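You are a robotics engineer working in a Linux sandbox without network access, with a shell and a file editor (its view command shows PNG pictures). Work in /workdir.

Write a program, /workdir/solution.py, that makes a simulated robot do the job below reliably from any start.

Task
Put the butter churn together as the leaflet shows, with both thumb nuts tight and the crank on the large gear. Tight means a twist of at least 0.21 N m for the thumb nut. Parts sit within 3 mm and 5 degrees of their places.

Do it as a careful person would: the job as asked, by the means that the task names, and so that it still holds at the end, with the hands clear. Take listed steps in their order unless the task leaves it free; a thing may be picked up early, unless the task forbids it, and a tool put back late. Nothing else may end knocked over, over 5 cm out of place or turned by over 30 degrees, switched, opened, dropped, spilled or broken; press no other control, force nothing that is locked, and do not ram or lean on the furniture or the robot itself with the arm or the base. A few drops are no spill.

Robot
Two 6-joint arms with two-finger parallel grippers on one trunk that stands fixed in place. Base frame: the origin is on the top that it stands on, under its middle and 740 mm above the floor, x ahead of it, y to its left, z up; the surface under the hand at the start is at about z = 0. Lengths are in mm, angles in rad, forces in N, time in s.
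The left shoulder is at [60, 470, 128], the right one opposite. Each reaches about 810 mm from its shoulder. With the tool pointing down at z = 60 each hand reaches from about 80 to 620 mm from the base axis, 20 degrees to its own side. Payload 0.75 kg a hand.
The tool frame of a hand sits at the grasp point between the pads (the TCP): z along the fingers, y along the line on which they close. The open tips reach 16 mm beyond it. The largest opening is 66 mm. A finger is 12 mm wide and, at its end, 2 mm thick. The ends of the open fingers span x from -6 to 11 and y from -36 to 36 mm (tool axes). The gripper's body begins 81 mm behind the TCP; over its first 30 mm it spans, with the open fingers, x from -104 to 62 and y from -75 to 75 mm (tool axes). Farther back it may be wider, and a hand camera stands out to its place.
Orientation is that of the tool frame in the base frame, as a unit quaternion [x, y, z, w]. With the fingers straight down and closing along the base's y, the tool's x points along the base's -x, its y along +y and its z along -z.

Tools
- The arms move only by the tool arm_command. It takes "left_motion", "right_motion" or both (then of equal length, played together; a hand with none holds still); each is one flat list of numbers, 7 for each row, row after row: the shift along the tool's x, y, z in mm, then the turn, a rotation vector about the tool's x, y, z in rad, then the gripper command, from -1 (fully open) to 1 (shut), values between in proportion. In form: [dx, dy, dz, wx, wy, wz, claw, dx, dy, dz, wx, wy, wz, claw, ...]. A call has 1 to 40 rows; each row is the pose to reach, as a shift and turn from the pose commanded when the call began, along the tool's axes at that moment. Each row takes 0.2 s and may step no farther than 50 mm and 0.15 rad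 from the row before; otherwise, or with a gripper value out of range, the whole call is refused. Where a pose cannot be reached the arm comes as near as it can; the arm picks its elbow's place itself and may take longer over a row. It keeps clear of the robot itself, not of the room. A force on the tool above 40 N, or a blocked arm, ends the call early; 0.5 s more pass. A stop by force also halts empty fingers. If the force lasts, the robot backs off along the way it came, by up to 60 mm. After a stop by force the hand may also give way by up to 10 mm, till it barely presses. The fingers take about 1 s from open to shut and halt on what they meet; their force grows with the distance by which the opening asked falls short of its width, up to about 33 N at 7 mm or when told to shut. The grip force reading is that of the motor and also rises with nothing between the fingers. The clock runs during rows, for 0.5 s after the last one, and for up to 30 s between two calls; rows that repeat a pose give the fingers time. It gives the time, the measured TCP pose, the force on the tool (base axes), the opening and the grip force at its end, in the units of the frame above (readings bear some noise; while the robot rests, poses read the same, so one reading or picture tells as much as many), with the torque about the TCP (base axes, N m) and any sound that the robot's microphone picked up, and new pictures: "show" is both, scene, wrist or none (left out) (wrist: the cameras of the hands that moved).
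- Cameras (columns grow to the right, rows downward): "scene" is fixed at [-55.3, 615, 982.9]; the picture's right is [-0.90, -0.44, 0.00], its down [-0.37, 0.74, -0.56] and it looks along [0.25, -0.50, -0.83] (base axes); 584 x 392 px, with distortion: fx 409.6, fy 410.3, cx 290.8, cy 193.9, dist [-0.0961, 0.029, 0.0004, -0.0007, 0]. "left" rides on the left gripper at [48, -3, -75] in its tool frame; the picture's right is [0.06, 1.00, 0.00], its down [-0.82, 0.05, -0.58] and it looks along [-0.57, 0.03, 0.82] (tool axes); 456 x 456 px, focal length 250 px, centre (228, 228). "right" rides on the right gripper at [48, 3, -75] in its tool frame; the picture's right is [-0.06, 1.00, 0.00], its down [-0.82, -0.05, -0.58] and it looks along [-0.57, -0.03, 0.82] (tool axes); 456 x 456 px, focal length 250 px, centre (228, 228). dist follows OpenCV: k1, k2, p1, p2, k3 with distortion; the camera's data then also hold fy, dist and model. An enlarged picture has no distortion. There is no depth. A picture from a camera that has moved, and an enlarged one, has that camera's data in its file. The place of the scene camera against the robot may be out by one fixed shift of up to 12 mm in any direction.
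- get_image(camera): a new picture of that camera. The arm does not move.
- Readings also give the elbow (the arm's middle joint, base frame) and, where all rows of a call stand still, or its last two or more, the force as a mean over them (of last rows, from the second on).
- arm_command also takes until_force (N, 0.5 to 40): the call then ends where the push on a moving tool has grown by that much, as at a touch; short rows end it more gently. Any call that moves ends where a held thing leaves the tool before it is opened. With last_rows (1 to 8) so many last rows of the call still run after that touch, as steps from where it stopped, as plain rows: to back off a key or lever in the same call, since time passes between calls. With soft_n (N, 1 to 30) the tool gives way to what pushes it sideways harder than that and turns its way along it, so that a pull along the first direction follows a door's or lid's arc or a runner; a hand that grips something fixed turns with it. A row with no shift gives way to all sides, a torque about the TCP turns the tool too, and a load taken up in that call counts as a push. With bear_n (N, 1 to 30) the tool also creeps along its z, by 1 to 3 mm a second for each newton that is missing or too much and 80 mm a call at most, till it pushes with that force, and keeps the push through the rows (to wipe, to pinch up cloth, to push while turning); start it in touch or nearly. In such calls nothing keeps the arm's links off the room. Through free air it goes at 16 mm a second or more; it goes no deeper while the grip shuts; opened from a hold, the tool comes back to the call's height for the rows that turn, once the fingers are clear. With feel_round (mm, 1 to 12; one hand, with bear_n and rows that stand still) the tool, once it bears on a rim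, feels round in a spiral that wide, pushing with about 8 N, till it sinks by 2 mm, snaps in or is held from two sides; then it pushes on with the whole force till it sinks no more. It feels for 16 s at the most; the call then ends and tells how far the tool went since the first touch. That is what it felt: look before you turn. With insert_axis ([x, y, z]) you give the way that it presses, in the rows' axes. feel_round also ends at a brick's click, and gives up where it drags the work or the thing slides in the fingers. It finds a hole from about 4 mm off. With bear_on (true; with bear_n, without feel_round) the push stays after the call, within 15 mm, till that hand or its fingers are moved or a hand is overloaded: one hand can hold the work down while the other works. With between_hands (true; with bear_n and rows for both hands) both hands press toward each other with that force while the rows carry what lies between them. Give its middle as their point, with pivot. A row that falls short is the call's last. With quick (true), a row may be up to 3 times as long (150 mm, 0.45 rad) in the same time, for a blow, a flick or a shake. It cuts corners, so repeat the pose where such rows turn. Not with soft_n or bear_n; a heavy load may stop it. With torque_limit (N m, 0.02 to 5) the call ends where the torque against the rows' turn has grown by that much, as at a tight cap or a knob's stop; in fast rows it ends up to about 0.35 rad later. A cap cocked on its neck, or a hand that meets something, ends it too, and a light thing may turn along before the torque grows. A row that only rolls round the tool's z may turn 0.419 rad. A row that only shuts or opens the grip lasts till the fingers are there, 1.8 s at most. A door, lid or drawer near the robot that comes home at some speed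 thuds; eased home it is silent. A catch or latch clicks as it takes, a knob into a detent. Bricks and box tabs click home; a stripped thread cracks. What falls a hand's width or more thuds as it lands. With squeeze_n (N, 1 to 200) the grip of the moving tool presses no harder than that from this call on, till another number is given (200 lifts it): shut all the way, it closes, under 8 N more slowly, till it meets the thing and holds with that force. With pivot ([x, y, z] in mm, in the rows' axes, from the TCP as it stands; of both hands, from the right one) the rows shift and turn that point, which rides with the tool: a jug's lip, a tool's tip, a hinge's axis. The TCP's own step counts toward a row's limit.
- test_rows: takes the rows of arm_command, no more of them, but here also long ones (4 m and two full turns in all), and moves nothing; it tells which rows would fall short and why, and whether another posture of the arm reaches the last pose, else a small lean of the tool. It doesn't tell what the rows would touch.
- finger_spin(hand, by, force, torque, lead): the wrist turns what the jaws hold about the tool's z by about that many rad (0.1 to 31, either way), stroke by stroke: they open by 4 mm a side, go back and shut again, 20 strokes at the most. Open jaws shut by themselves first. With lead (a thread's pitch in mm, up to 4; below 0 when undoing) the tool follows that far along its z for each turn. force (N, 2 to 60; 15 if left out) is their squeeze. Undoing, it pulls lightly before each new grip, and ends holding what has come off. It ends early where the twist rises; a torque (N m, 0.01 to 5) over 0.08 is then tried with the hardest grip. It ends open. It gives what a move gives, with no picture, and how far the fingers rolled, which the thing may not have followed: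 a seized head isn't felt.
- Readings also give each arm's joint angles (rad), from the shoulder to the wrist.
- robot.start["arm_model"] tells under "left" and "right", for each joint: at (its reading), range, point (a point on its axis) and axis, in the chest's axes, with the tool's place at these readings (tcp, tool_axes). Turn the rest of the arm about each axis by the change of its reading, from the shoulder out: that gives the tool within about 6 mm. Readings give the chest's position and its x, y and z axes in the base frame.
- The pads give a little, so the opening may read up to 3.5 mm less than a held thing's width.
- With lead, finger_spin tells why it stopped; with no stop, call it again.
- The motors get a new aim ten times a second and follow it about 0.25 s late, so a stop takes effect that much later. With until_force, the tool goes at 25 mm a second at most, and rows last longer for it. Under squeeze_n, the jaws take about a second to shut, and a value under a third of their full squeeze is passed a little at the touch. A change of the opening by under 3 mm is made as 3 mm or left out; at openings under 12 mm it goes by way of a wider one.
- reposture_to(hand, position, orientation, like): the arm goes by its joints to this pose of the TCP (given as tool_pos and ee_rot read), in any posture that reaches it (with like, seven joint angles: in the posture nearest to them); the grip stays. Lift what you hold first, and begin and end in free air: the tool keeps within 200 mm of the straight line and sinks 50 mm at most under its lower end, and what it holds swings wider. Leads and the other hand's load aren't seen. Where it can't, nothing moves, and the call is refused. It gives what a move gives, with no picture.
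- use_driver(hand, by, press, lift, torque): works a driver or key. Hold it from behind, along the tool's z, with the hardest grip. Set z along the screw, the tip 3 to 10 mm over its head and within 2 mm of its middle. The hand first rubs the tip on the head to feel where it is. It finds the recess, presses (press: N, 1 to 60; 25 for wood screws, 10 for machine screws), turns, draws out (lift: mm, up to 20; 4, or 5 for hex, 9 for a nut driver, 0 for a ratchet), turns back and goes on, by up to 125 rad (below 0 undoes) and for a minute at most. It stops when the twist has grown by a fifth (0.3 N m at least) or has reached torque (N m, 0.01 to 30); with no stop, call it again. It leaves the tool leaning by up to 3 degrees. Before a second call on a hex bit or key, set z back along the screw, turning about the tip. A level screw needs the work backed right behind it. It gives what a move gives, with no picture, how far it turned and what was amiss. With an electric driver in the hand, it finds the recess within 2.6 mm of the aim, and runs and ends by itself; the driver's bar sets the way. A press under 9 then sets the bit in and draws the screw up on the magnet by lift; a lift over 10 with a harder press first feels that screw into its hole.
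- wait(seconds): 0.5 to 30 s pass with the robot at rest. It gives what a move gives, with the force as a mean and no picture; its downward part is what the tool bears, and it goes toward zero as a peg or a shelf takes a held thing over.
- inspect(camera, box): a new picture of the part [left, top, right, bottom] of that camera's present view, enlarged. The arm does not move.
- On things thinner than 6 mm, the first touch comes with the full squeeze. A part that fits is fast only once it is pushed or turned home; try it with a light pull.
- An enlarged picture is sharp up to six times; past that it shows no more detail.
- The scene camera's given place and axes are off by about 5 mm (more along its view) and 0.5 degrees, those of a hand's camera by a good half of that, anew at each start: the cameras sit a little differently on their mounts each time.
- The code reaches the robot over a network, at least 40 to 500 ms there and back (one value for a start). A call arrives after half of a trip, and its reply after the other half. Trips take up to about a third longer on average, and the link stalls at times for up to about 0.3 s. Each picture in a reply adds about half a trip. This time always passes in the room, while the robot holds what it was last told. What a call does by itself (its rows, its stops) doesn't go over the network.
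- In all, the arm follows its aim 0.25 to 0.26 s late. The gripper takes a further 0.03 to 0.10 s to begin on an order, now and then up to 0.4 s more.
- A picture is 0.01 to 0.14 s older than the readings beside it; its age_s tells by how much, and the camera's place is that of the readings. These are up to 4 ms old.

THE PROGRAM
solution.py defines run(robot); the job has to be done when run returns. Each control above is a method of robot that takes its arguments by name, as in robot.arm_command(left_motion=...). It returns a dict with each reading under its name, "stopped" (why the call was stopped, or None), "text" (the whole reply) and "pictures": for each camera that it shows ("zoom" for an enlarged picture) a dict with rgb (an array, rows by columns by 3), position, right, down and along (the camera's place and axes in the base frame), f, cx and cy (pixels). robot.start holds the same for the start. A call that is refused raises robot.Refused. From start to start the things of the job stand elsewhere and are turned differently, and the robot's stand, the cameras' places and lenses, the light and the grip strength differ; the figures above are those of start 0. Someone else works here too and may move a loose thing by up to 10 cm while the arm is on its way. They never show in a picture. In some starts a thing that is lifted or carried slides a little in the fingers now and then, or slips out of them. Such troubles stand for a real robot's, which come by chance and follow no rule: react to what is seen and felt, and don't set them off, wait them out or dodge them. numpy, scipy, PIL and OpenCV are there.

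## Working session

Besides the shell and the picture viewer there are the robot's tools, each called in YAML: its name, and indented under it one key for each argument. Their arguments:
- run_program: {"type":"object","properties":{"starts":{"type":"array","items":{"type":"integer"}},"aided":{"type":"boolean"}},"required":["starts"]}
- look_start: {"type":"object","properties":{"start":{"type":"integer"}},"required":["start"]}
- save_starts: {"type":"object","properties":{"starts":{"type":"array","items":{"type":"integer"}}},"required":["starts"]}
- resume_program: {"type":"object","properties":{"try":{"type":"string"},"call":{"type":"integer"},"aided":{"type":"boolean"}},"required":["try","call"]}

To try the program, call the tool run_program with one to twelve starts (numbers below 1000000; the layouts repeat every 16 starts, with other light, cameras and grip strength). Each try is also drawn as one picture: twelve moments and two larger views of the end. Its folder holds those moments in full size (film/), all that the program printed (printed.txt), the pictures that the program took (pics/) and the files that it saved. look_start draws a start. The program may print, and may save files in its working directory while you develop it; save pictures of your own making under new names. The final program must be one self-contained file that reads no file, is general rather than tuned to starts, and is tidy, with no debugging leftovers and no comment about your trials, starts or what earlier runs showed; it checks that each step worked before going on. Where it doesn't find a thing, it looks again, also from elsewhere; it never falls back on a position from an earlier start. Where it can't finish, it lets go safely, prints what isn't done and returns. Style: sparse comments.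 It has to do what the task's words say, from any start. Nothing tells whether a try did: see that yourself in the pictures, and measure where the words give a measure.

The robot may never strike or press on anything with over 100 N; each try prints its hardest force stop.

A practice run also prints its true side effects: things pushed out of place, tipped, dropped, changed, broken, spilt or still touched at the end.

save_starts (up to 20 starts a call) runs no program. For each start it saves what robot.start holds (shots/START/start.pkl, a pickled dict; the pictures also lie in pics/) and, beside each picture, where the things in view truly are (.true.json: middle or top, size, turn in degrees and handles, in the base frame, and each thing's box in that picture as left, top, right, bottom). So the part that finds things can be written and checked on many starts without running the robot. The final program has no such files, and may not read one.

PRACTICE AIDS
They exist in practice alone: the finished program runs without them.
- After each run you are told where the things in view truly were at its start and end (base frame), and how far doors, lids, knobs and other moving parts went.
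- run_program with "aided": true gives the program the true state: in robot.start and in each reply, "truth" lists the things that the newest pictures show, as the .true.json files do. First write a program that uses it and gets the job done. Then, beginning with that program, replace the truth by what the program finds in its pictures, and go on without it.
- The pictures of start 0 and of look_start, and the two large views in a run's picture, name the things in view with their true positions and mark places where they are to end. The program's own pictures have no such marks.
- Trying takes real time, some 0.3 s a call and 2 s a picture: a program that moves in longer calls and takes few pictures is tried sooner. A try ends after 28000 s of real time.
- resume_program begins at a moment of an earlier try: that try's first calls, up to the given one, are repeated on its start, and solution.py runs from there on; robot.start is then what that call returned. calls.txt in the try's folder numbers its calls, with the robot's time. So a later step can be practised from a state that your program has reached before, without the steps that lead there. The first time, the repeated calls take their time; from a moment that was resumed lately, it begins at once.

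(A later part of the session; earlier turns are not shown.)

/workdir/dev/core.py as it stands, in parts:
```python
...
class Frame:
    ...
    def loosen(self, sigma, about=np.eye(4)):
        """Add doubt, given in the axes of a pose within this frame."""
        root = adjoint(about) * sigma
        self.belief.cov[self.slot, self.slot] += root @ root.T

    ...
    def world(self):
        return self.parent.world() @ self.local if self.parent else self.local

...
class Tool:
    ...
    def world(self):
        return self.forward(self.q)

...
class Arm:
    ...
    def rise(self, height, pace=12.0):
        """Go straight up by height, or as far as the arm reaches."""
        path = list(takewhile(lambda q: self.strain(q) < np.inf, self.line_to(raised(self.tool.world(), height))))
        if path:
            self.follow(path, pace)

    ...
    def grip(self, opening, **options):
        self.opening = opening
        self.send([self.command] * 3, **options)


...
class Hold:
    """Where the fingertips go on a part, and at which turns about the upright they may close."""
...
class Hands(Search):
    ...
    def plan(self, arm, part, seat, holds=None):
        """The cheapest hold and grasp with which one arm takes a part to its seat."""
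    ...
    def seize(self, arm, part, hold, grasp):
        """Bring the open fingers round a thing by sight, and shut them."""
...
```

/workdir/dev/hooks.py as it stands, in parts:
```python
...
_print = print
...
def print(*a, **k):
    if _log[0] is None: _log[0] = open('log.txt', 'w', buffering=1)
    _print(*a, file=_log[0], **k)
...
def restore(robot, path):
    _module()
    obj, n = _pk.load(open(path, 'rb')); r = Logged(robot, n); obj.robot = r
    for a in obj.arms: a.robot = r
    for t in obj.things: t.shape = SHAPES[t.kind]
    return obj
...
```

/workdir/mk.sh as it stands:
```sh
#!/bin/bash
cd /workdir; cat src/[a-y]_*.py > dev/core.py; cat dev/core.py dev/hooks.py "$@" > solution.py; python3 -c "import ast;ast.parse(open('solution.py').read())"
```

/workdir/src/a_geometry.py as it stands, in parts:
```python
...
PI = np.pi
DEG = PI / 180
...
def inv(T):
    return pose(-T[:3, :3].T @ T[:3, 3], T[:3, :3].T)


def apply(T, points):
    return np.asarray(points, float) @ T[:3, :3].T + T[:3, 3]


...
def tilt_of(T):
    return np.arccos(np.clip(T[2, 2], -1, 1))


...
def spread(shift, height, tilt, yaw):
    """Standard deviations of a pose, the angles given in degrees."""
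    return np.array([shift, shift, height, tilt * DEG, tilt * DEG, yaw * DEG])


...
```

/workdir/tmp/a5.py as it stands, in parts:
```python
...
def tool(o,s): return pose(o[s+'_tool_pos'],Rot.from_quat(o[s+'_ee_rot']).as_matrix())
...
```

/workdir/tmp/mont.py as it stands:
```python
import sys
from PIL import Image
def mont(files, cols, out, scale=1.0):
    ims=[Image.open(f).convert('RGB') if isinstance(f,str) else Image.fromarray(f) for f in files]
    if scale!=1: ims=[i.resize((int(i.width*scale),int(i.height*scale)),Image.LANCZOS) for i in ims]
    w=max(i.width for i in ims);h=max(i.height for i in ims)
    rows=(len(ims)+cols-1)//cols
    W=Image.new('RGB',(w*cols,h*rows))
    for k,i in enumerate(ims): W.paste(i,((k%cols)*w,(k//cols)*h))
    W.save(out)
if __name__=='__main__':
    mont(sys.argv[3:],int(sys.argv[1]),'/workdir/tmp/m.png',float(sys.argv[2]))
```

```bash
cd /workdir && grep -n "TROUBLE\|STOP\|>>\|=== STEP" runs/024_start2/log.txt | cut -c1-220 | head -60; cat dev/offl.py dev/plans.py tmp/ed.py
```

```text
54:=== STEP jar 45
79:=== STEP dasher 78
121:=== STEP lid 123
161:=== STEP prepare 175
163:=== STEP reach 0 175
165:=== STEP nut 0 175
202:=== STEP screw 0 213
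260:  !! STOP 280 stopped in row 16 (right hand): the torque grew by the amount asked; the commanded pose is now the measured one
261:  >> 280 arm_command stopped in row 16 (right hand): the torque grew by the amount asked; the commanded pose is now the measured one
274:=== STEP reach 1 298
287:=== STEP nut 1 320
321:=== STEP screw 1 351
378:  !! STOP 426 stopped in row 17 (left hand): the torque grew by the amount asked; the commanded pose is now the measured one
379:  >> 426 arm_command stopped in row 17 (left hand): the torque grew by the amount asked; the commanded pose is now the measured one
390:=== STEP loosen 442
392:=== STEP small gear 442
400:  ## TROUBLE the fingers missed the small gear
413:  ## TROUBLE the fingers missed the small gear
421:  ## TROUBLE the fingers missed the small gear
430:  ## TROUBLE the fingers missed the small gear
443:  ## TROUBLE the fingers missed the small gear
452:  ## TROUBLE the fingers missed the small gear
488:=== STEP large gear 573
497:  ## TROUBLE the large gear is not where it was
551:=== STEP crank 620
562:  !! STOP 634 stopped in row 9 (right hand): the held thing left the tool; the commanded pose is now the measured one
563:  >> 634 arm_command stopped in row 9 (right hand): the held thing left the tool; the commanded pose is now the measured one
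564:  ## TROUBLE the right arm was stopped: stopped in row 9 (right hand): the held thing left the tool; the commanded pose is now the measured one
616:=== STEP park 690
import sys, glob, json, pickle, types
src = open('/workdir/dev/core.py').read() + open('/workdir/dev/hooks.py').read().replace("def print(*a, **k):", "def _unused(*a, **k):")
exec(src)
def picture(path):
    d = json.load(open(path[:-4] + '.json')); d['rgb'] = cv2.imread(path)[..., ::-1].copy(); return d
def pics(run):
    out = {}
    for p in sorted(glob.glob('/workdir/runs/%s/pics/*.png' % run)):
        if 'scene' not in p:
            out[int(cv2.imread(p).sum())] = p
    return out
def ck(run, name):
    _module(); B, n = pickle.load(open('/workdir/runs/%s/ck_%s.pkl' % (run, name), 'rb'))
    for t in B.things: t.shape = SHAPES[t.kind]
    return B
def draw(view, T, edges, scale=2, col=(0, 255, 0), im=None):
    if im is None: im = cv2.resize(view.rgb, None, fx=scale, fy=scale, interpolation=cv2.INTER_CUBIC)
    for u in view.pixels(apply(T, edges[:, :3])):
        cv2.circle(im, (int((u[0] + .5) * scale * 16 - 8), int((u[1] + .5) * scale * 16 - 8)), 14, col, -1, cv2.LINE_AA, 4)
    return im
def save(ims, cols):
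    while len(ims) % cols: ims.append(ims[0] * 0)
    cv2.imwrite('/workdir/tmp/m.png', np.vstack([np.hstack(ims[i:i + cols]) for i in range(0, len(ims), cols)])[..., ::-1])
import sys, json, pickle, time, types
exec(open('/workdir/dev/core.py').read())
NAMES={'churn stand':'stand','churn jar':'jar','churn dasher':'dasher','churn lid':'lid','small gear':'small gear','large gear':'large gear','churn crank':'crank','thumb nut':'nut','grey prep tray':'tray','teal prep tray':'tray'}
def load(n):
    start = pickle.load(open('/workdir/shots/%d/start.pkl' % n, 'rb'))
    B = Churn(types.SimpleNamespace(start=start))
    truth = {}
    for cam in ('scene', 'left', 'right'):
        for m in (n % 16, n % 16 + 16):
            for t in json.load(open('/workdir/shots/%d/pics/000_%s.true.json' % (m, cam)))['things']:
                if t['name'] in NAMES: truth.setdefault((t['name'], round(t['centre'][1] / 40) if t['name'] == 'thumb nut' else 0), t)
    for t in truth.values():
        th = next((x for x in B.things if x.kind == NAMES[t['name']] and not x.known), None)
        if th is None: continue
        z = 4 if th.kind not in ('stand', 'tray') and t['foot_top_z'][0] > 2 else 0
        c = np.array(t['centre'][:2])
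        th.put(None, flat(*c, z, t['yaw'] * DEG), np.zeros(6)); th.known = True
    return B
if __name__ == '__main__':
  for n in map(int, sys.argv[1:]):
    B = load(n); out = []
    miss = [t.kind for t in B.things if not t.known]
    for t in B.things:
        if not t.known: t.put(None, flat(100, 900, 0), np.zeros(6)); t.known = True
    t0 = time.process_time()
    def fit(part, seat_of):
        seat = seat_of()
        tag = ''
        try:
            (cost, hold, grasp, arm), rest = B.route_of(part, seat)
            if rest:
                yaw = B.placing(Room(arm, B.things, hold.opening, part, inv(grasp)), grasp, rest)[1]
                part.put(None, rest.world(yaw), np.zeros(6)); tag = 'RELAY(%s %d,%d c%.0f)' % (arm.side[0], *rest.spot[:2, 3], cost)
                (cost, hold, grasp, arm), rest = B.route_of(part, seat)
                if rest: tag += 'AGAIN'
        except Trouble: cost = np.inf
        if cost == np.inf: out.append('%s %s FAIL' % (part.kind, tag)); yaw = seat.turns[0]
        else:
            yaw = B.placing(Room(arm, B.things, hold.opening, part, inv(grasp)), grasp, seat)[1]
            lean = 180 - tilt_of(grasp) / DEG
            out.append('%s%s %s %.0f%s' % (part.kind[:3], tag, arm.side[0], cost, ' L%.0f' % lean if lean > 1 else ''))
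        part.put(B.stand, inv(B.stand.world()) @ seat.world(yaw), np.zeros(6)); part.fitted = True
        return True
    def draw_near(post):
        arm = B.screwing_arm(post); spare = B.spare_reach(arm, post); out.append('[%s %.0f]' % (arm.side[0], spare))
        if spare <= 7:
            way = (arm.linkage.shoulder - apply(B.stand.world(), (post, 0, 0))) * (1, 1, 0)
            out.append('drag %.0f' % B.plan(arm, B.stand, None, [Hold((post, 0, B.NUT_DOWN + 4), 8, spare=18)])[0])
            B.stand.local = pose(way / norm(way) * min(1.1 * (14 - spare), 30)) @ B.stand.local
        return True
    B.fit = fit; B.draw_near = draw_near; B.screw = lambda nut, post: nut.put(B.stand, flat(post, 0, B.NUT_DOWN), np.zeros(6))
    for name, step_ in B.steps():
        if name != 'park': step_()
    print(n, 'stand %d,%d' % tuple(B.stand.world()[:2, 3]), miss, '| '.join(out), 't%.0f' % (time.process_time() - t0), flush=True)
def sub(path, old, new):
    path = '/workdir/' + path
    s = open(path).read()
    assert s.count(old) == 1, (path, old, s.count(old))
    open(path, 'w').write(s.replace(old, new))
def between(path, a, b, new):
    path = '/workdir/' + path
    s = open(path).read()
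    i = s.index(a); j = s.index(b, i) if b else len(s)
    open(path, 'w').write(s[:i] + new + s[j:])
```

```bash
cd /workdir && sed -n 440,470p runs/024_start3/log.txt | cut -c1-170; echo ...; sed -n 496,560p runs/024_start3/log.txt | cut -c1-170
```

```text
=== STEP small gear 477
  [plan] 477 left small gear cost inf
  [plan] 477 right small gear cost 6.8 lean 24 yaw -13
    483 see r small gear f250 n223 q0.01 m0.03 [ 0.22  0.02 -0.08] [0. 0. 0.]
    483 see r large gear f250 n55 q0.98 m0.00 [-0.05 -0.34 -0.74] [ 0.03  0.13 -0.05]
    484 see r small gear f1151 n328 q0.01 m0.02 [-0.11  0.34  0.13] [-0.03 -0.   -0.05]
  ## TROUBLE the small gear is not where it was
small gear: the small gear is not where it was
    489 see r large gear f250 n182 q0.93 m0.62 [ 1.08 -0.07  0.14] [-0.17  0.   -0.04]
      490 try small gear f1499 n294 q0.72 c0.41 (218.9 -364.7 0.6 | 0.6 0.3 yaw -123.4)
      490 try small gear f1499 n298 q0.74 c0.40 (219.0 -364.7 1.1 | 0.5 0.5 yaw 56.6)
      490 twin small gear q0.91 c0.73 (219.0 -364.7 1.4 | 0.7 0.7 yaw 164.6)
  490 FOUND small gear (219.2 -364.4 2.3 | 0.4 0.3 yaw 164.6)
  [plan] 490 left small gear cost inf
  [plan] 490 right small gear cost 7.3 lean 24 yaw 120
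    494 see r small gear f250 n176 q0.85 m0.66 [-0.32 -0.01 -0.34] [-0.05  0.17 -0.05]
    494 see r crank f250 n175 q0.98 m0.81 [ 0.56 -1.4  -2.47] [-0.23 -0.23 -0.34]
    495 see r small gear f1499 n265 q0.99 m0.72 [-0.13 -0.34  2.23] [-0.71  0.16  0.18]
      495 twin small gear q0.98 c0.72 (219.5 -364.5 4.2 | -0.1 -0.4 yaw 164.9)
    502 see r small gear f1225 n262 q0.97 m0.74 [-0.21  0.02  1.05] [-0.45  0.08  0.01]
  [seize] 506 w 19.1 gf 32.6 off [ 0.24 -0.93  0.09 -0.14  0.12  0.11]
    508 see r small gear f957 n210 q0.96 m0.76 [-0.18 -0.05  0.38] [-0.42  0.23 -0.09]
  [gauge] 508 w 19.1 in hand (6.1 -6.2 26.3 | 16.3 -17.0 yaw -45.0)
    512 see r small gear f949 n210 q0.94 m0.76 [-0.22 -0.02  0.08] [ 0.05  0.78 -0.01]
  [gauge] 512 w 19.1 in hand (6.0 -6.1 26.3 | 15.7 -16.8 yaw -44.9)
    513 see r stand f250 n49 q0.98 m0.00 [ 0.65 -0.54 -0.28] [-0.03 -0.04  0.05]
    513 see r lid f250 n325 q0.96 m0.41 [-0.04 -0.11 -0.68] [0.01 0.03 0.12]
    513 see r dasher f250 n37 q0.78 m0.54 [ 0.2  -0.14  0.  ] [ 0.01  0.01 -1.21]
    513 see r nut f250 n94 q0.95 m0.67 [-0.08  0.    0.75] [-0.01  0.09  0.69]
    513 see r nut f250 n59 q1.00 m0.80 [ 0.01 -0.07  0.13] [-0.01  0.04  0.83]
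    513 see r small gear f250 n203 q0.88 m0.65 [-0.21 -0.09  0.14] [-0.27  0.66  0.09]
...
=== STEP large gear 530
  [plan] 530 left large gear cost inf
  [plan] 530 right large gear cost 5.9 lean 24 yaw 135
    535 see r large gear f250 n461 q0.89 m0.43 [ 0.03  0.42 -0.44] [-0.1  -0.25 -0.31]
    535 see r crank f250 n154 q0.97 m0.42 [ 0.7  -0.61 -0.45] [-0.42 -0.19 -0.11]
    536 see r large gear f662 n536 q0.77 m0.43 [ 0.24  0.07 -0.17] [-0.36 -0.03 -0.11]
      536 twin large gear q0.77 c0.43 (241.5 -219.1 3.3 | 0.4 -0.7 yaw 89.6)
    540 see r large gear f629 n529 q0.75 m0.43 [-0.11 -0.1  -0.6 ] [-0.22  0.07 -0.03]
  [seize] 545 w 19.1 gf 33.1 off [ 0.26  0.88  0.21 -0.04  0.09  0.26]
    547 see r large gear f489 n435 q0.77 m0.58 [-0.1   0.02 -0.27] [-0.85  2.12 -0.12]
  [gauge] 547 w 19.1 in hand (-4.0 -3.5 28.9 | -18.1 -17.2 yaw 45.1)
  !! STOP 549 stopped in row 7 (right hand): the held thing left the tool; the commanded pose is now the measured one
  >> 549 arm_command heard: thud | stopped in row 7 (right hand): the held thing left the tool; the commanded pose is now the measured one
  ## TROUBLE the right arm was stopped: stopped in row 7 (right hand): the held thing left the tool; the commanded pose is now the measured one
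large gear: the right arm was stopped: stopped in row 7 (right hand): the held thing left the tool; the commanded pose is now the measured one
    555 see r stand f250 n72 q1.00 m0.00 [-0.16 -0.18  0.01] [-0.02  0.02 -0.01]
    555 see r crank f250 n92 q0.97 m0.17 [-0.24 -0.61 -0.68] [-0.12  0.02  0.01]
      556 try large gear f1325 n455 q0.57 c0.21 (281.6 -181.4 3.5 | 0.3 -0.6 yaw 77.2)
      556 try large gear f1325 n457 q0.57 c0.21 (281.6 -181.5 3.6 | 0.3 -0.5 yaw 77.2)
      556 twin large gear q0.58 c0.21 (281.4 -181.2 4.9 | 0.7 -0.9 yaw 77.6)
    559 see r stand f250 n64 q0.77 m0.66 [-0.21  0.56  0.15] [ 0.04  0.03 -0.02]
    559 see r lid f250 n128 q0.98 m0.60 [-0.22 -0.15 -0.07] [ 0.01 -0.06  0.07]
    559 see r dasher f250 n32 q0.56 m0.29 [-0.01  0.04 -0.04] [ 0.    0.01 -0.32]
    559 see r nut f250 n43 q0.93 m0.68 [-0.01 -0.01 -0.08] [ 0.   -0.02  0.07]
    559 see r small gear f250 n86 q0.80 m0.46 [ 0.02 -0.19  2.15] [-0.37 -0.3  -0.02]
    559 see r crank f250 n62 q0.90 m0.63 [ 0.5  -0.06 -0.13] [ 0.09  0.01 -0.04]
      560 try large gear f1252 n464 q0.55 c0.13 (281.6 -181.3 9.4 | 0.2 -0.2 yaw 45.0)
      560 try large gear f1252 n468 q0.59 c0.17 (281.6 -181.3 8.5 | -0.0 0.4 yaw 12.3)
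      560 twin large gear q0.60 c0.19 (281.6 -181.4 10.6 | 0.6 -0.3 yaw 77.8)
  560 FOUND large gear (281.4 -180.8 4.6 | 0.3 -0.1 yaw 77.7)
  [plan] 560 left large gear cost 10.6 lean 36 yaw -42
  [plan] 560 right large gear cost 6.0 lean 24 yaw 138
    564 see r stand f250 n68 q0.59 m0.00 [ 0.19  0.01 -0.45] [-0.01 -0.03 -0.  ]
    564 see r large gear f250 n450 q0.49 m0.15 [ 0.41 -0.15 -0.46] [ 0.18 -0.27 -0.49]
    564 see r crank f250 n41 q0.95 m0.00 [ 0.36 -0.37  0.12] [-0.09 -0.1  -0.09]
    565 see r large gear f682 n530 q0.40 m0.13 [ 0.59  0.27 -0.88] [-0.5  -0.53 -0.09]
  ## TROUBLE the large gear is not where it was
large gear: the large gear is not where it was
    570 see r stand f250 n159 q0.92 m0.37 [-0.01  0.12 -0.02] [ 0.02  0.01 -0.02]
    570 see r lid f250 n38 q0.92 m0.00 [ 0.03  0.17 -0.02] [-0.06  0.02  0.01]
    570 see r crank f250 n53 q1.00 m0.00 [-0.23 -0.4  -0.42] [-0.06  0.    0.05]
      571 try large gear f1356 n436 q0.58 c0.19 (281.7 -181.3 6.8 | 0.2 -0.9 yaw 61.0)
      571 try large gear f1356 n438 q0.57 c0.12 (281.1 -181.5 4.8 | 0.6 0.5 yaw 12.7)
      571 twin large gear q0.64 c0.27 (281.7 -181.3 8.0 | 0.6 -1.1 yaw 77.3)
  571 FOUND large gear (281.6 -181.4 3.8 | 0.5 -0.4 yaw 77.3)
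  [plan] 571 left large gear cost 10.7 lean 36 yaw -43
  [plan] 571 right large gear cost 6.0 lean 24 yaw -13
    575 see r large gear f250 n456 q0.46 m0.14 [ 0.6  -0.51  4.25] [-0.03 -1.02 -0.04]
    576 see r large gear f695 n539 q0.35 m0.12 [ 0.65 -0.24  4.55] [-0.05 -0.73  0.11]
  ## TROUBLE the large gear is not where it was
large gear: the large gear is not where it was
    581 see r stand f250 n61 q1.00 m0.00 [-0.46  0.54  0.48] [ 0.02  0.08 -0.06]
    581 see r crank f250 n128 q0.94 m0.65 [ 0.05 -0.11 -0.42] [0.02 0.04 0.  ]
      582 try large gear f1373 n467 q0.64 c0.25 (281.4 -181.3 7.5 | 0.4 -0.6 yaw 176.0)
      582 try large gear f1373 n471 q0.59 c0.13 (281.4 -181.3 9.1 | -0.1 -0.6 yaw 143.8)
      582 twin large gear q0.64 c0.27 (281.3 -181.5 11.3 | 1.6 -1.3 yaw -19.7)
  582 FOUND large gear (280.9 -180.8 4.9 | 1.0 -0.7 yaw -19.8)
  [plan] 582 left large gear cost 11.0 lean 36 yaw -50
  [plan] 582 right large gear cost 6.3 lean 24 yaw -5
    586 see r stand f250 n58 q0.62 m0.00 [ 0.06 -0.01 -0.2 ] [-0.   -0.01  0.  ]
    586 see r large gear f250 n453 q0.47 m0.19 [0.96 0.46 3.74] [ 0.29 -0.07 -0.25]
    587 see r large gear f699 n536 q0.41 m0.16 [1.04 0.61 4.01] [ 0.37 -0.24 -0.08]
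  ## TROUBLE the large gear is not where it was
large gear: the large gear is not where it was
    592 see r stand f250 n61 q0.98 m0.00 [-0.29  0.09  0.25] [-0.01  0.05 -0.03]
```

```bash
cd /workdir && sed -n 392,425p runs/024_start2/log.txt | cut -c1-170; echo ...; sed -n 488,520p runs/024_start2/log.txt | cut -c1-170; echo ...; sed -n 551,580p runs/024_start2/log.txt | cut -c1-170
```

```text
=== STEP small gear 442
  [plan] 442 left small gear cost inf
  [plan] 442 right small gear cost 4.6 lean 12 yaw 60
    448 see r small gear f250 n203 q0.86 m0.76 [-3.81 -7.25 -0.77] [-0.07  0.04 -0.35]
    448 see r large gear f250 n281 q0.46 m0.13 [-1.18 -1.62 -0.18] [ 0.08 -0.21  0.22]
    449 see r small gear f1280 n328 q0.89 m0.69 [ 0.37 -0.36 -0.54] [-0.32 -0.8  -0.32]
      449 twin small gear q0.89 c0.68 (349.7 -277.6 2.9 | -0.8 -0.9 yaw 89.5)
    452 see r small gear f1106 n313 q0.85 m0.73 [-0.15 -0.34 -0.35] [-0.07 -0.39  0.16]
  ## TROUBLE the fingers missed the small gear
small gear: the fingers missed the small gear
  [plan] 458 left small gear cost inf
  [plan] 458 right small gear cost 4.8 lean 12 yaw 105
    462 see r stand f250 n268 q0.88 m0.77 [ 0.79 -0.1   1.25] [ 0.07 -0.14 -0.11]
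    462 see r lid f250 n34 q0.94 m0.00 [0.45 1.27 0.97] [0.01 0.02 0.08]
    462 see r dasher f250 n117 q0.93 m0.66 [ 0.04 -0.66 -0.12] [-0.05 -0.01 -1.41]
    462 see r jar f250 n84 q0.93 m0.63 [-0.08 -0.03  0.01] [ 0.01 -0.01  0.01]
    462 see r small gear f250 n201 q0.77 m0.71 [ 0.85 -0.49 -1.63] [  0.45   0.53 -31.31]
    462 see r large gear f250 n66 q0.38 m0.00 [-0.11 -0.02  0.06] [-0.03 -0.01 -0.02]
    463 see r small gear f1252 n328 q0.93 m0.69 [ 0.73  0.51 -0.95] [ 0.83 -1.22 -0.05]
      463 twin small gear q0.93 c0.69 (349.6 -276.6 1.9 | 0.1 -1.3 yaw 58.4)
    465 see r small gear f1095 n321 q0.88 m0.70 [ 0.28 -0.31  0.11] [-0.17 -0.36 -0.  ]
  ## TROUBLE the fingers missed the small gear
small gear: the fingers missed the small gear
  [plan] 472 left small gear cost inf
  [plan] 472 right small gear cost 5.1 lean 12 yaw -17
    476 see r small gear f250 n207 q0.94 m0.67 [-2.62 -1.41 -1.18] [-0.86  1.23 14.86]
    477 see r small gear f1280 n326 q0.92 m0.68 [ 0.1 -0.3  0.2] [-1.46 -0.13  0.36]
      477 twin small gear q0.92 c0.68 (349.4 -279.7 2.5 | -1.6 0.5 yaw 73.6)
    479 see r small gear f1085 n320 q0.88 m0.67 [ 0.27 -0.35  0.54] [-0.39 -0.43 -0.09]
  ## TROUBLE the fingers missed the small gear
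small gear: the fingers missed the small gear
  [plan] 486 left small gear cost inf
  [plan] 486 right small gear cost 4.8 lean 12 yaw 59
    490 see r small gear f250 n207 q0.80 m0.80 [ 1.09  3.2  -1.78] [ 1.15  0.54 16.22]
...
=== STEP large gear 573
  [plan] 573 left large gear cost inf
  [plan] 573 right large gear cost 3.4 lean 12 yaw 94
    577 see r stand f250 n241 q0.89 m0.63 [ 0.48  0.09 -0.07] [-0.05 -0.05 -0.02]
    577 see r lid f250 n39 q0.79 m0.00 [0.25 0.53 0.61] [ 0.    0.01 -0.01]
    577 see r dasher f250 n141 q0.87 m0.67 [ 0.31 -0.15 -0.2 ] [-0.04 -0.08  0.29]
    577 see r jar f250 n50 q0.98 m0.74 [ 0.    0.01 -0.02] [-0.01  0.01 -0.01]
    577 see r large gear f250 n403 q0.36 m0.16 [-0.56  0.44  0.25] [-0.13 -0.14  0.1 ]
    578 see r large gear f716 n514 q0.30 m0.13 [ 2.48  0.6  -0.05] [-0.08 -0.24 -0.31]
  ## TROUBLE the large gear is not where it was
large gear: the large gear is not where it was
    583 see r stand f250 n137 q0.93 m0.43 [ 0.14  0.89 -0.11] [ 0.04 -0.01  0.03]
    583 see r lid f250 n44 q1.00 m0.00 [0.15 0.01 0.03] [ 0.01  0.04 -0.  ]
    583 see r nut f250 n35 q0.86 m0.60 [ 0.01  0.02 -0.01] [-0.02  0.01 -0.02]
    583 see r crank f250 n119 q0.92 m0.59 [-0.11  0.42 -0.18] [ 0.05 -0.04 -0.08]
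      584 try large gear f1325 n440 q0.78 c0.46 (295.5 -207.4 6.8 | 1.0 0.4 yaw -42.8)
      584 try large gear f1325 n429 q0.78 c0.47 (295.6 -207.2 5.2 | -0.2 -0.4 yaw 169.9)
      584 twin large gear q0.85 c0.65 (295.5 -207.3 6.3 | 0.8 -0.1 yaw -26.4)
  584 FOUND large gear (295.6 -207.3 3.8 | 0.6 -0.1 yaw -26.4)
  [plan] 584 left large gear cost inf
  [plan] 584 right large gear cost 3.5 lean 12 yaw 49
    588 see r stand f250 n56 q0.96 m0.00 [ 0.69  0.2  -0.15] [ 0.01  0.08 -0.01]
    588 see r large gear f250 n417 q0.85 m0.62 [-0.05  0.25 -0.81] [ 0.66 -0.48 -0.11]
    589 see r large gear f716 n524 q0.84 m0.52 [0.16 0.26 0.17] [ 0.78 -0.14  0.12]
      589 twin large gear q0.84 c0.53 (295.8 -207.0 3.3 | -0.1 -0.9 yaw -26.3)
    592 see r large gear f682 n518 q0.80 m0.53 [ 0.2  -0.59 -1.01] [ 0.32 -0.17 -0.11]
  [seize] 597 w 19.0 gf 28.9 off [-0.16 -0.11  0.   -0.03 -0.05  0.03]
    599 see r large gear f483 n411 q0.73 m0.48 [0.29 0.31 1.18] [ 0.23 -0.52 -0.06]
  [gauge] 599 w 19.0 in hand (-0.2 -1.0 27.7 | -2.6 -11.4 yaw 75.0)
    603 see r large gear f480 n412 q0.76 m0.46 [ 0.01 -0.    0.13] [-0.1   0.05 -0.18]
  [gauge] 603 w 19.0 in hand (-0.3 -1.0 27.5 | -2.6 -11.5 yaw 75.1)
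    604 see r lid f250 n139 q0.97 m0.43 [-0.28 -0.28  0.29] [-0.05 -0.01 -0.02]
    604 see r dasher f250 n30 q0.47 m0.66 [-0.02  0.01 -0.01] [-0.03  0.03  0.03]
...
=== STEP crank 620
  [plan] 620 left crank cost 11.1 lean 36 yaw -81
  [plan] 620 right crank cost 4.3 lean 12 yaw 84
    624 see r stand f250 n179 q0.84 m0.63 [ 0.07 -0.87 -1.72] [-0.14  0.08 -0.08]
    624 see r dasher f250 n55 q0.64 m0.65 [ 0.19  0.06 -0.05] [-0.01 -0.02 -0.01]
    624 see r crank f250 n224 q0.90 m0.71 [ 0.17  0.36 -0.83] [-0.17  0.22  0.15]
    625 see r crank f518 n327 q0.92 m0.70 [ 0.42 -0.07 -0.97] [-0.2   0.01 -0.01]
    627 see r crank f472 n331 q0.93 m0.68 [ 0.22 -0.24 -0.56] [-0.25 -0.06 -0.09]
  [seize] 631 w 21.1 gf 29.3 off [-0.28  0.25  0.18 -0.27  0.08  0.  ]
    633 see r crank f354 n276 q0.87 m0.66 [ 0.16 -0.21 -0.73] [-0.13 -0.03 -0.18]
  [gauge] 633 w 21.1 in hand (-12.7 0.0 19.8 | -11.8 -0.4 yaw 0.2)
  !! STOP 634 stopped in row 9 (right hand): the held thing left the tool; the commanded pose is now the measured one
  >> 634 arm_command stopped in row 9 (right hand): the held thing left the tool; the commanded pose is now the measured one
  ## TROUBLE the right arm was stopped: stopped in row 9 (right hand): the held thing left the tool; the commanded pose is now the measured one
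crank: the right arm was stopped: stopped in row 9 (right hand): the held thing left the tool; the commanded pose is now the measured one
    643 see r stand f250 n33 q0.97 m0.00 [ 0.   -0.17 -0.07] [-0.02 -0.   -0.  ]
      647 try crank f1310 n254 q0.90 c0.62 (175.3 -365.8 0.7 | 0.3 -0.4 yaw 112.5)
      647 try crank f1310 n254 q0.91 c0.61 (175.3 -365.8 0.7 | 0.3 -0.3 yaw 112.5)
      647 twin crank q0.91 c0.62 (175.3 -365.7 0.8 | 0.4 -0.5 yaw 112.4)
  647 FOUND crank (175.4 -365.7 1.5 | 0.3 -0.3 yaw 112.5)
  [plan] 647 left crank cost inf
  [plan] 647 right crank cost 5.0 lean 0 yaw -23
    651 see r crank f250 n137 q0.80 m0.67 [-0.44  1.04 -0.37] [ 0.13  0.32 -0.09]
    652 see r crank f765 n236 q0.91 m0.59 [-0.24 -0.38 -1.08] [-0.04  0.05  0.  ]
    658 see r crank f703 n234 q0.89 m0.57 [-0.53 -0.3  -0.53] [-0.05  0.2   0.04]
  [seize] 666 w 16.6 gf 28.9 off [ 0.14  0.46 -2.26 -0.54 -0.06 -0.  ]
    668 see r crank f545 n111 q0.78 m0.35 [-0.17  0.18  0.11] [-0.31  0.5  -0.66]
  [gauge] 668 w 16.6 in hand (23.7 -1.6 36.4 | -0.8 0.1 yaw -134.4)
    673 see r crank f548 n109 q0.80 m0.18 [-0.45 -0.39 -2.61] [ 0.1  -0.25 -0.07]
  [gauge] 673 w 16.6 in hand (24.0 -1.4 38.1 | -0.9 0.1 yaw -134.3)
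```

```bash
cd /workdir && grep -h "^   nut\|tighten" runs/024_start3/log.txt | cut -c1-150 | tail -32; head -5 runs/024_start2/calls.txt; sed -n 453,457p runs/024_start2/calls.txt | cut -c1-300
```

```text
   nut (85.0 -0.1 155.0 | -0.2 -0.1 yaw 163.4) stand (292.3 53.6 -0.0 | -0.0 -0.0 yaw -85.1) tool [ 0.78 -0.63  0.02] bias [0. 0. 0.]
   nut (85.0 -0.0 153.6 | -0.3 0.1 yaw -153.1) stand (292.2 53.7 -0.0 | -0.0 -0.0 yaw -85.0) tool [-0.23  0.36 -0.91] bias [0. 0. 0.]
   nut (85.0 -0.0 152.1 | -0.3 0.2 yaw -111.8) stand (292.9 53.4 -0.0 | -0.0 -0.0 yaw -85.1) tool [0.27 0.6  0.24] bias [0. 0. 0.]
   nut (85.0 -0.0 151.2 | -0.3 0.2 yaw -70.0) stand (291.6 52.6 -0.0 | -0.0 -0.0 yaw -85.8) tool [0.41 0.52 0.04] bias [0. 0. 0.]
   nut (85.0 -0.0 150.0 | -0.3 0.2 yaw -29.7) stand (290.8 51.5 -0.0 | -0.0 -0.0 yaw -86.3) tool [-0.56 -0.12  0.17] bias [0. 0. 0.]
   nut (85.0 -0.1 148.8 | -0.3 0.2 yaw 6.7) stand (291.4 51.4 -0.0 | -0.0 -0.0 yaw -85.8) tool [-0.05 -0.82  0.21] bias [0. 0. 0.]
   nut (85.0 -0.1 147.7 | -0.3 0.2 yaw 45.2) stand (291.5 51.4 -0.0 | -0.0 -0.0 yaw -85.8) tool [0.19 0.38 0.52] bias [0. 0. 0.]
   nut (85.0 -0.1 147.0 | -0.2 0.2 yaw 139.2) stand (291.6 51.4 -0.0 | -0.0 -0.0 yaw -85.8) tool [-0.28 -0.19 -0.56] bias [0. 0. 0.]
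  [tighten] 279 peak 0.34 w 24.8
   nut (-85.2 0.0 155.1 | -0.2 0.0 yaw 15.1) stand (291.6 51.5 -0.0 | -0.0 -0.0 yaw -85.8) tool [ 0.21 -0.31 -0.41] bias [0. 0. 0.]
   nut (-85.2 0.0 153.9 | -0.2 0.0 yaw 55.3) stand (291.7 51.5 -0.0 | -0.0 -0.0 yaw -85.8) tool [0.32 0.05 0.88] bias [0. 0. 0.]
   nut (-85.3 0.0 152.8 | -0.2 0.0 yaw 97.7) stand (291.3 51.9 -0.0 | -0.0 -0.0 yaw -85.5) tool [-1.3  -1.2  -0.87] bias [0. 0. 0.]
   nut (-85.3 0.0 151.7 | -0.3 0.0 yaw 144.2) stand (291.3 51.9 -0.0 | -0.0 -0.0 yaw -85.4) tool [-0.14  0.2  -0.01] bias [0. 0. 0.]
   nut (-85.3 0.0 150.6 | -0.3 0.0 yaw -171.7) stand (291.0 52.4 -0.0 | -0.0 -0.0 yaw -85.4) tool [-0.11  0.39  0.03] bias [0. 0. 0.]
   nut (-85.3 0.0 149.5 | -0.3 0.0 yaw -127.3) stand (291.6 52.7 -0.0 | -0.0 -0.0 yaw -85.6) tool [ 0.66 -0.13  2.13] bias [0. 0. 0.]
   nut (-85.3 0.1 148.3 | -0.2 0.0 yaw -81.9) stand (290.9 53.4 -0.0 | -0.0 -0.0 yaw -85.1) tool [0.06 0.57 0.35] bias [0. 0. 0.]
   nut (-85.2 0.0 146.6 | -0.3 0.0 yaw 2.6) stand (290.2 53.8 -0.0 | -0.0 -0.0 yaw -84.8) tool [0.22 0.16 0.07] bias [0. 0. 0.]
  [tighten] 403 peak 0.20 w 26.1
   nut (-85.2 0.0 146.5 | -0.4 -0.0 yaw 1.8) stand (289.8 53.7 -0.0 | -0.0 -0.0 yaw -85.0) tool [-0.16  0.14  0.64] bias [0. 0. 0.]
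  [tighten] 411 peak 0.29 w 26.7
   nut (-85.2 0.0 146.4 | -0.4 -0.1 yaw 1.4) stand (290.2 53.8 -0.0 | -0.0 -0.0 yaw -84.7) tool [-0.19  0.02  0.47] bias [0. 0. 0.]
  [tighten] 422 peak 0.24 w 26.4
   nut (-85.2 0.0 146.5 | -0.4 -0.1 yaw 0.5) stand (290.1 53.6 -0.0 | -0.0 -0.0 yaw -84.8) tool [-0.45  0.01  0.98] bias [0. 0. 0.]
  [tighten] 437 peak 0.26 w 26.1
   nut (-85.2 0.0 146.5 | -0.4 -0.1 yaw -0.7) stand (290.0 53.7 -0.0 | -0.0 -0.0 yaw -84.8) tool [ 0.13 -0.52 -0.4 ] bias [0. 0. 0.]
  [tighten] 453 peak 0.26 w 26.1
   nut (-85.2 0.0 146.5 | -0.5 -0.1 yaw -1.9) stand (290.6 53.9 -0.0 | -0.0 -0.0 yaw -84.7) tool [ 0.07 -0.3  -0.36] bias [0. 0. 0.]
  [tighten] 464 peak 0.28 w 26.7
   nut (-85.2 0.0 146.6 | -0.5 -0.2 yaw -3.0) stand (290.2 53.7 -0.0 | -0.0 -0.0 yaw -84.8) tool [-0.15  0.41  0.63] bias [0. 0. 0.]
  [tighten] 474 peak 0.35 w 27.1
1 3.2 s arm_command
2 4.3 s arm_command
3 5.1 s reposture_to
4 8.4 s arm_command
5 9.4 s arm_command
453 722.8 s arm_command
454 723.7 s arm_command
455 725.1 s arm_command
456 725.9 s arm_command
457 727.5 s arm_command
```

```bash
cd /workdir && python3 tmp/mont.py 3 0.5 runs/024_start2/ov0452.jpg runs/024_start2/ov0465.jpg runs/024_start2/ov0479.jpg runs/024_start3/ov0565.jpg runs/024_start3/ov0576.jpg runs/024_start3/ov0560.jpg; grep -n "clear way" -B4 -A3 runs/024_start1/log.txt | cut -c1-150
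```

```text
518-== CHECKPOINT largegear call 564
519-=== STEP crank 564
520-  [plan] 564 left crank cost 6.4 lean 12 yaw -75
521-  [plan] 564 right crank cost inf
522:  ## TROUBLE the left arm has no clear way
523:crank: the left arm has no clear way
524-  [plan] 567 left crank cost 6.5 lean 12 yaw -75
525-  [plan] 567 right crank cost inf
526:  ## TROUBLE the left arm has no clear way
527:crank: the left arm has no clear way
528-  [plan] 570 left crank cost 7.1 lean 24 yaw -120
529-  [plan] 570 right crank cost inf
530-    574 see l crank f250 n269 q0.92 m0.46 [ 0.16  0.69 -0.23] [-0.55  0.26 -0.01]
```

View /workdir/tmp/m.png

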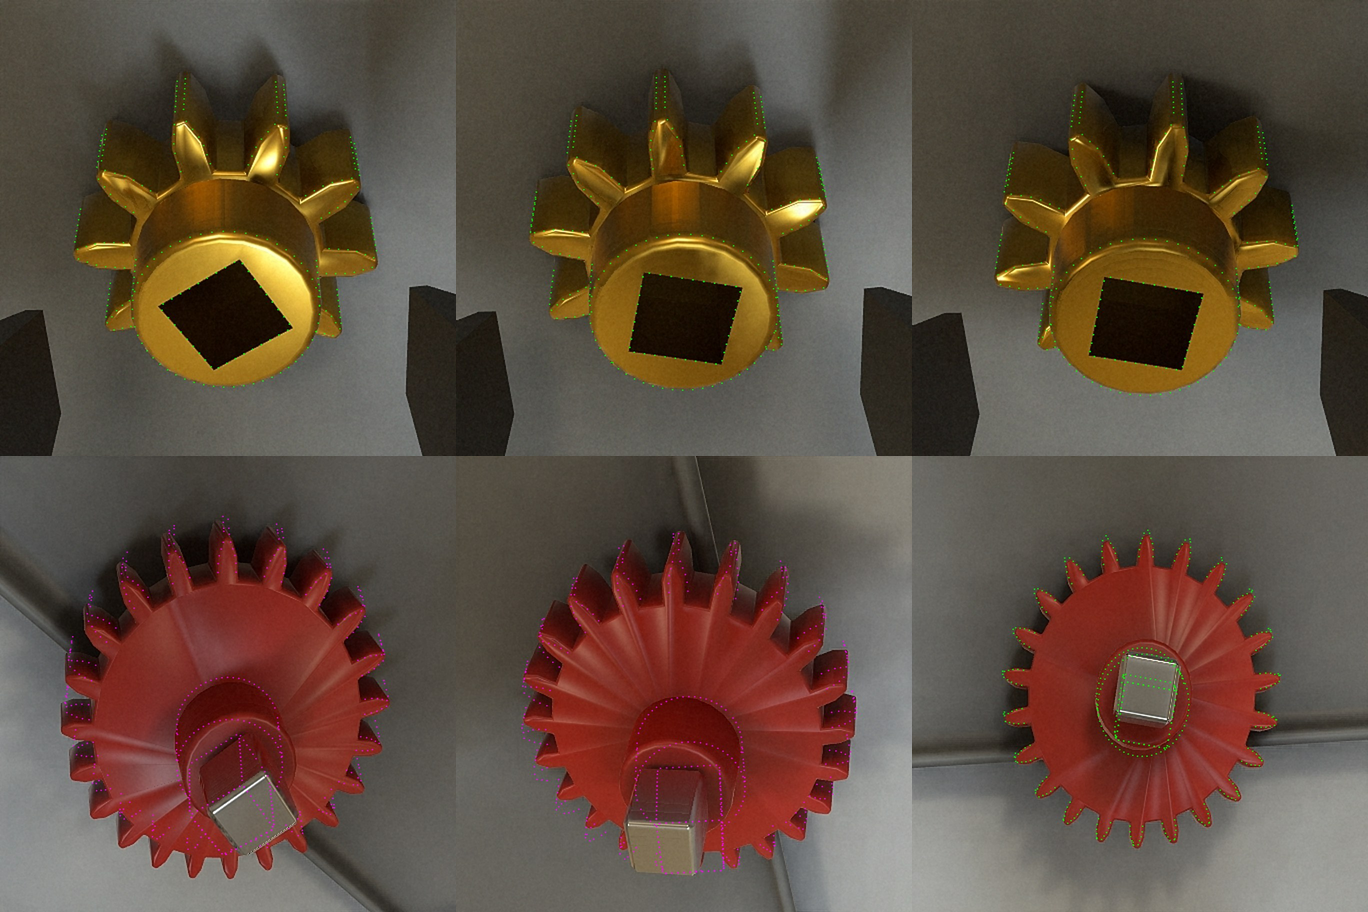

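```bash
cd /workdir && cat > dev/e15.py <<'EOF'
def run(robot):
    B = restore(robot, '/workdir/runs/024_start2/ck_loosen.pkl')
    arm, part = B.arms[1], B.small
    for z, k in ((11, 4), (12.5, 4), (12.5, 3), (12.5, 2), (12.5, 0), (14, 3), (11, 3)):
        hold = Hold((0, 0, z), 17.6, np.arange(4) * PI / 2 + k * PI / 12)
        cost, _, grasp, _ = B.plan(arm, part, None, [hold])
        try:
            B.seize(arm, part, hold, grasp)
        except Trouble as t: print(t)
        _print(z, k * 15, 'lean %.0f' % (180 - tilt_of(grasp) / DEG), 'w', arm.width, 'tip z', apply(inv(part.world()) @ arm.tool.world(), [(-2.4, 0, 16), (7.4, 0, 16)])[:, 2])
        arm.grip(hold.opening); part.loosen(spread(2, 0, 0, 12)); arm.rise(30)
EOF
./mk.sh dev/e15.py
```

```text
(no output)
```

resume_program:
  try: "024_start2"
  call: 442

```text
start 2: the program ran to its end; ended at 836 s after 101 calls; force stops 0; side effects: none; picture: runs/025_start2/film.png
truly, at the start (base frame, mm): churn stand middle [319.0, 0.0, 82.0], turned 30.0 degrees; churn jar middle [382.0, 262.0, 64.0], turned -106.0 degrees; churn dasher middle [296.0, 413.0, 77.0], turned 55.0 degrees; churn lid middle [430.0, -290.0, 22.0], turned -90.0 degrees; small gear middle [338.0, -275.0, 14.0], turned -90.0 degrees; large gear middle [283.0, -201.0, 22.0], turned -26.0 degrees; churn crank middle [164.0, -254.0, 22.0], turned 84.0 degrees; thumb nut middle [470.0, 382.0, 12.0], turned 5.0 degrees; thumb nut middle [335.0, -397.0, 12.0], turned 103.0 degrees; grey prep tray middle [368.0, -290.0, 6.0], turned -90.0 degrees; teal prep tray middle [344.0, 330.0, 6.0], turned -106.0 degrees
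truly, at the end (base frame, mm): churn stand middle [318.0, 10.0, 82.0], turned 35.0 degrees; churn jar middle [318.0, 9.0, 76.0], turned -148.0 degrees; churn dasher middle [318.0, 9.0, 95.0], turned 20.0 degrees; churn lid middle [318.0, 9.0, 148.0], turned -145.0 degrees; small gear middle [345.0, -278.0, 14.0], turned -121.0 degrees; large gear middle [290.0, -208.0, 22.0], turned -26.0 degrees; churn crank middle [164.0, -254.0, 22.0], turned 84.0 degrees; thumb nut middle [388.0, 58.0, 155.0], turned -57.0 degrees; thumb nut middle [248.0, -39.0, 155.0], turned 167.0 degrees; grey prep tray middle [375.0, -300.0, 6.0], turned -90.0 degrees; napkin middle [326.0, -584.0, 18.0], its own corners [[304.0, -585.0, 1.0], [259.0, -657.0, 1.0], [353.0, -586.0, 1.0], [361.0, -460.0, 3.0]], 23% lying open; teal prep tray middle [344.0, 330.0, 6.0], turned -106.0 degrees; churn leaflet middle [613.0, 30.0, 133.0], turned -90.0 degrees
11 60 lean 0 w 13.5 tip z [11.52 11.56]
12.5 60 lean 0 w 18.7 tip z [12.57 12.61]
12.5 45 lean 0 w 19.2 tip z [13.33 13.34]
12.5 30 lean 0 w 18.7 tip z [11.71 11.76]
12.5 0 lean 0 w 13.3 tip z [12.29 12.29]
14 45 lean 0 w 19.2 tip z [14.57 14.61]
11 45 lean 0 w 19.2 tip z [10.64 10.62]
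```

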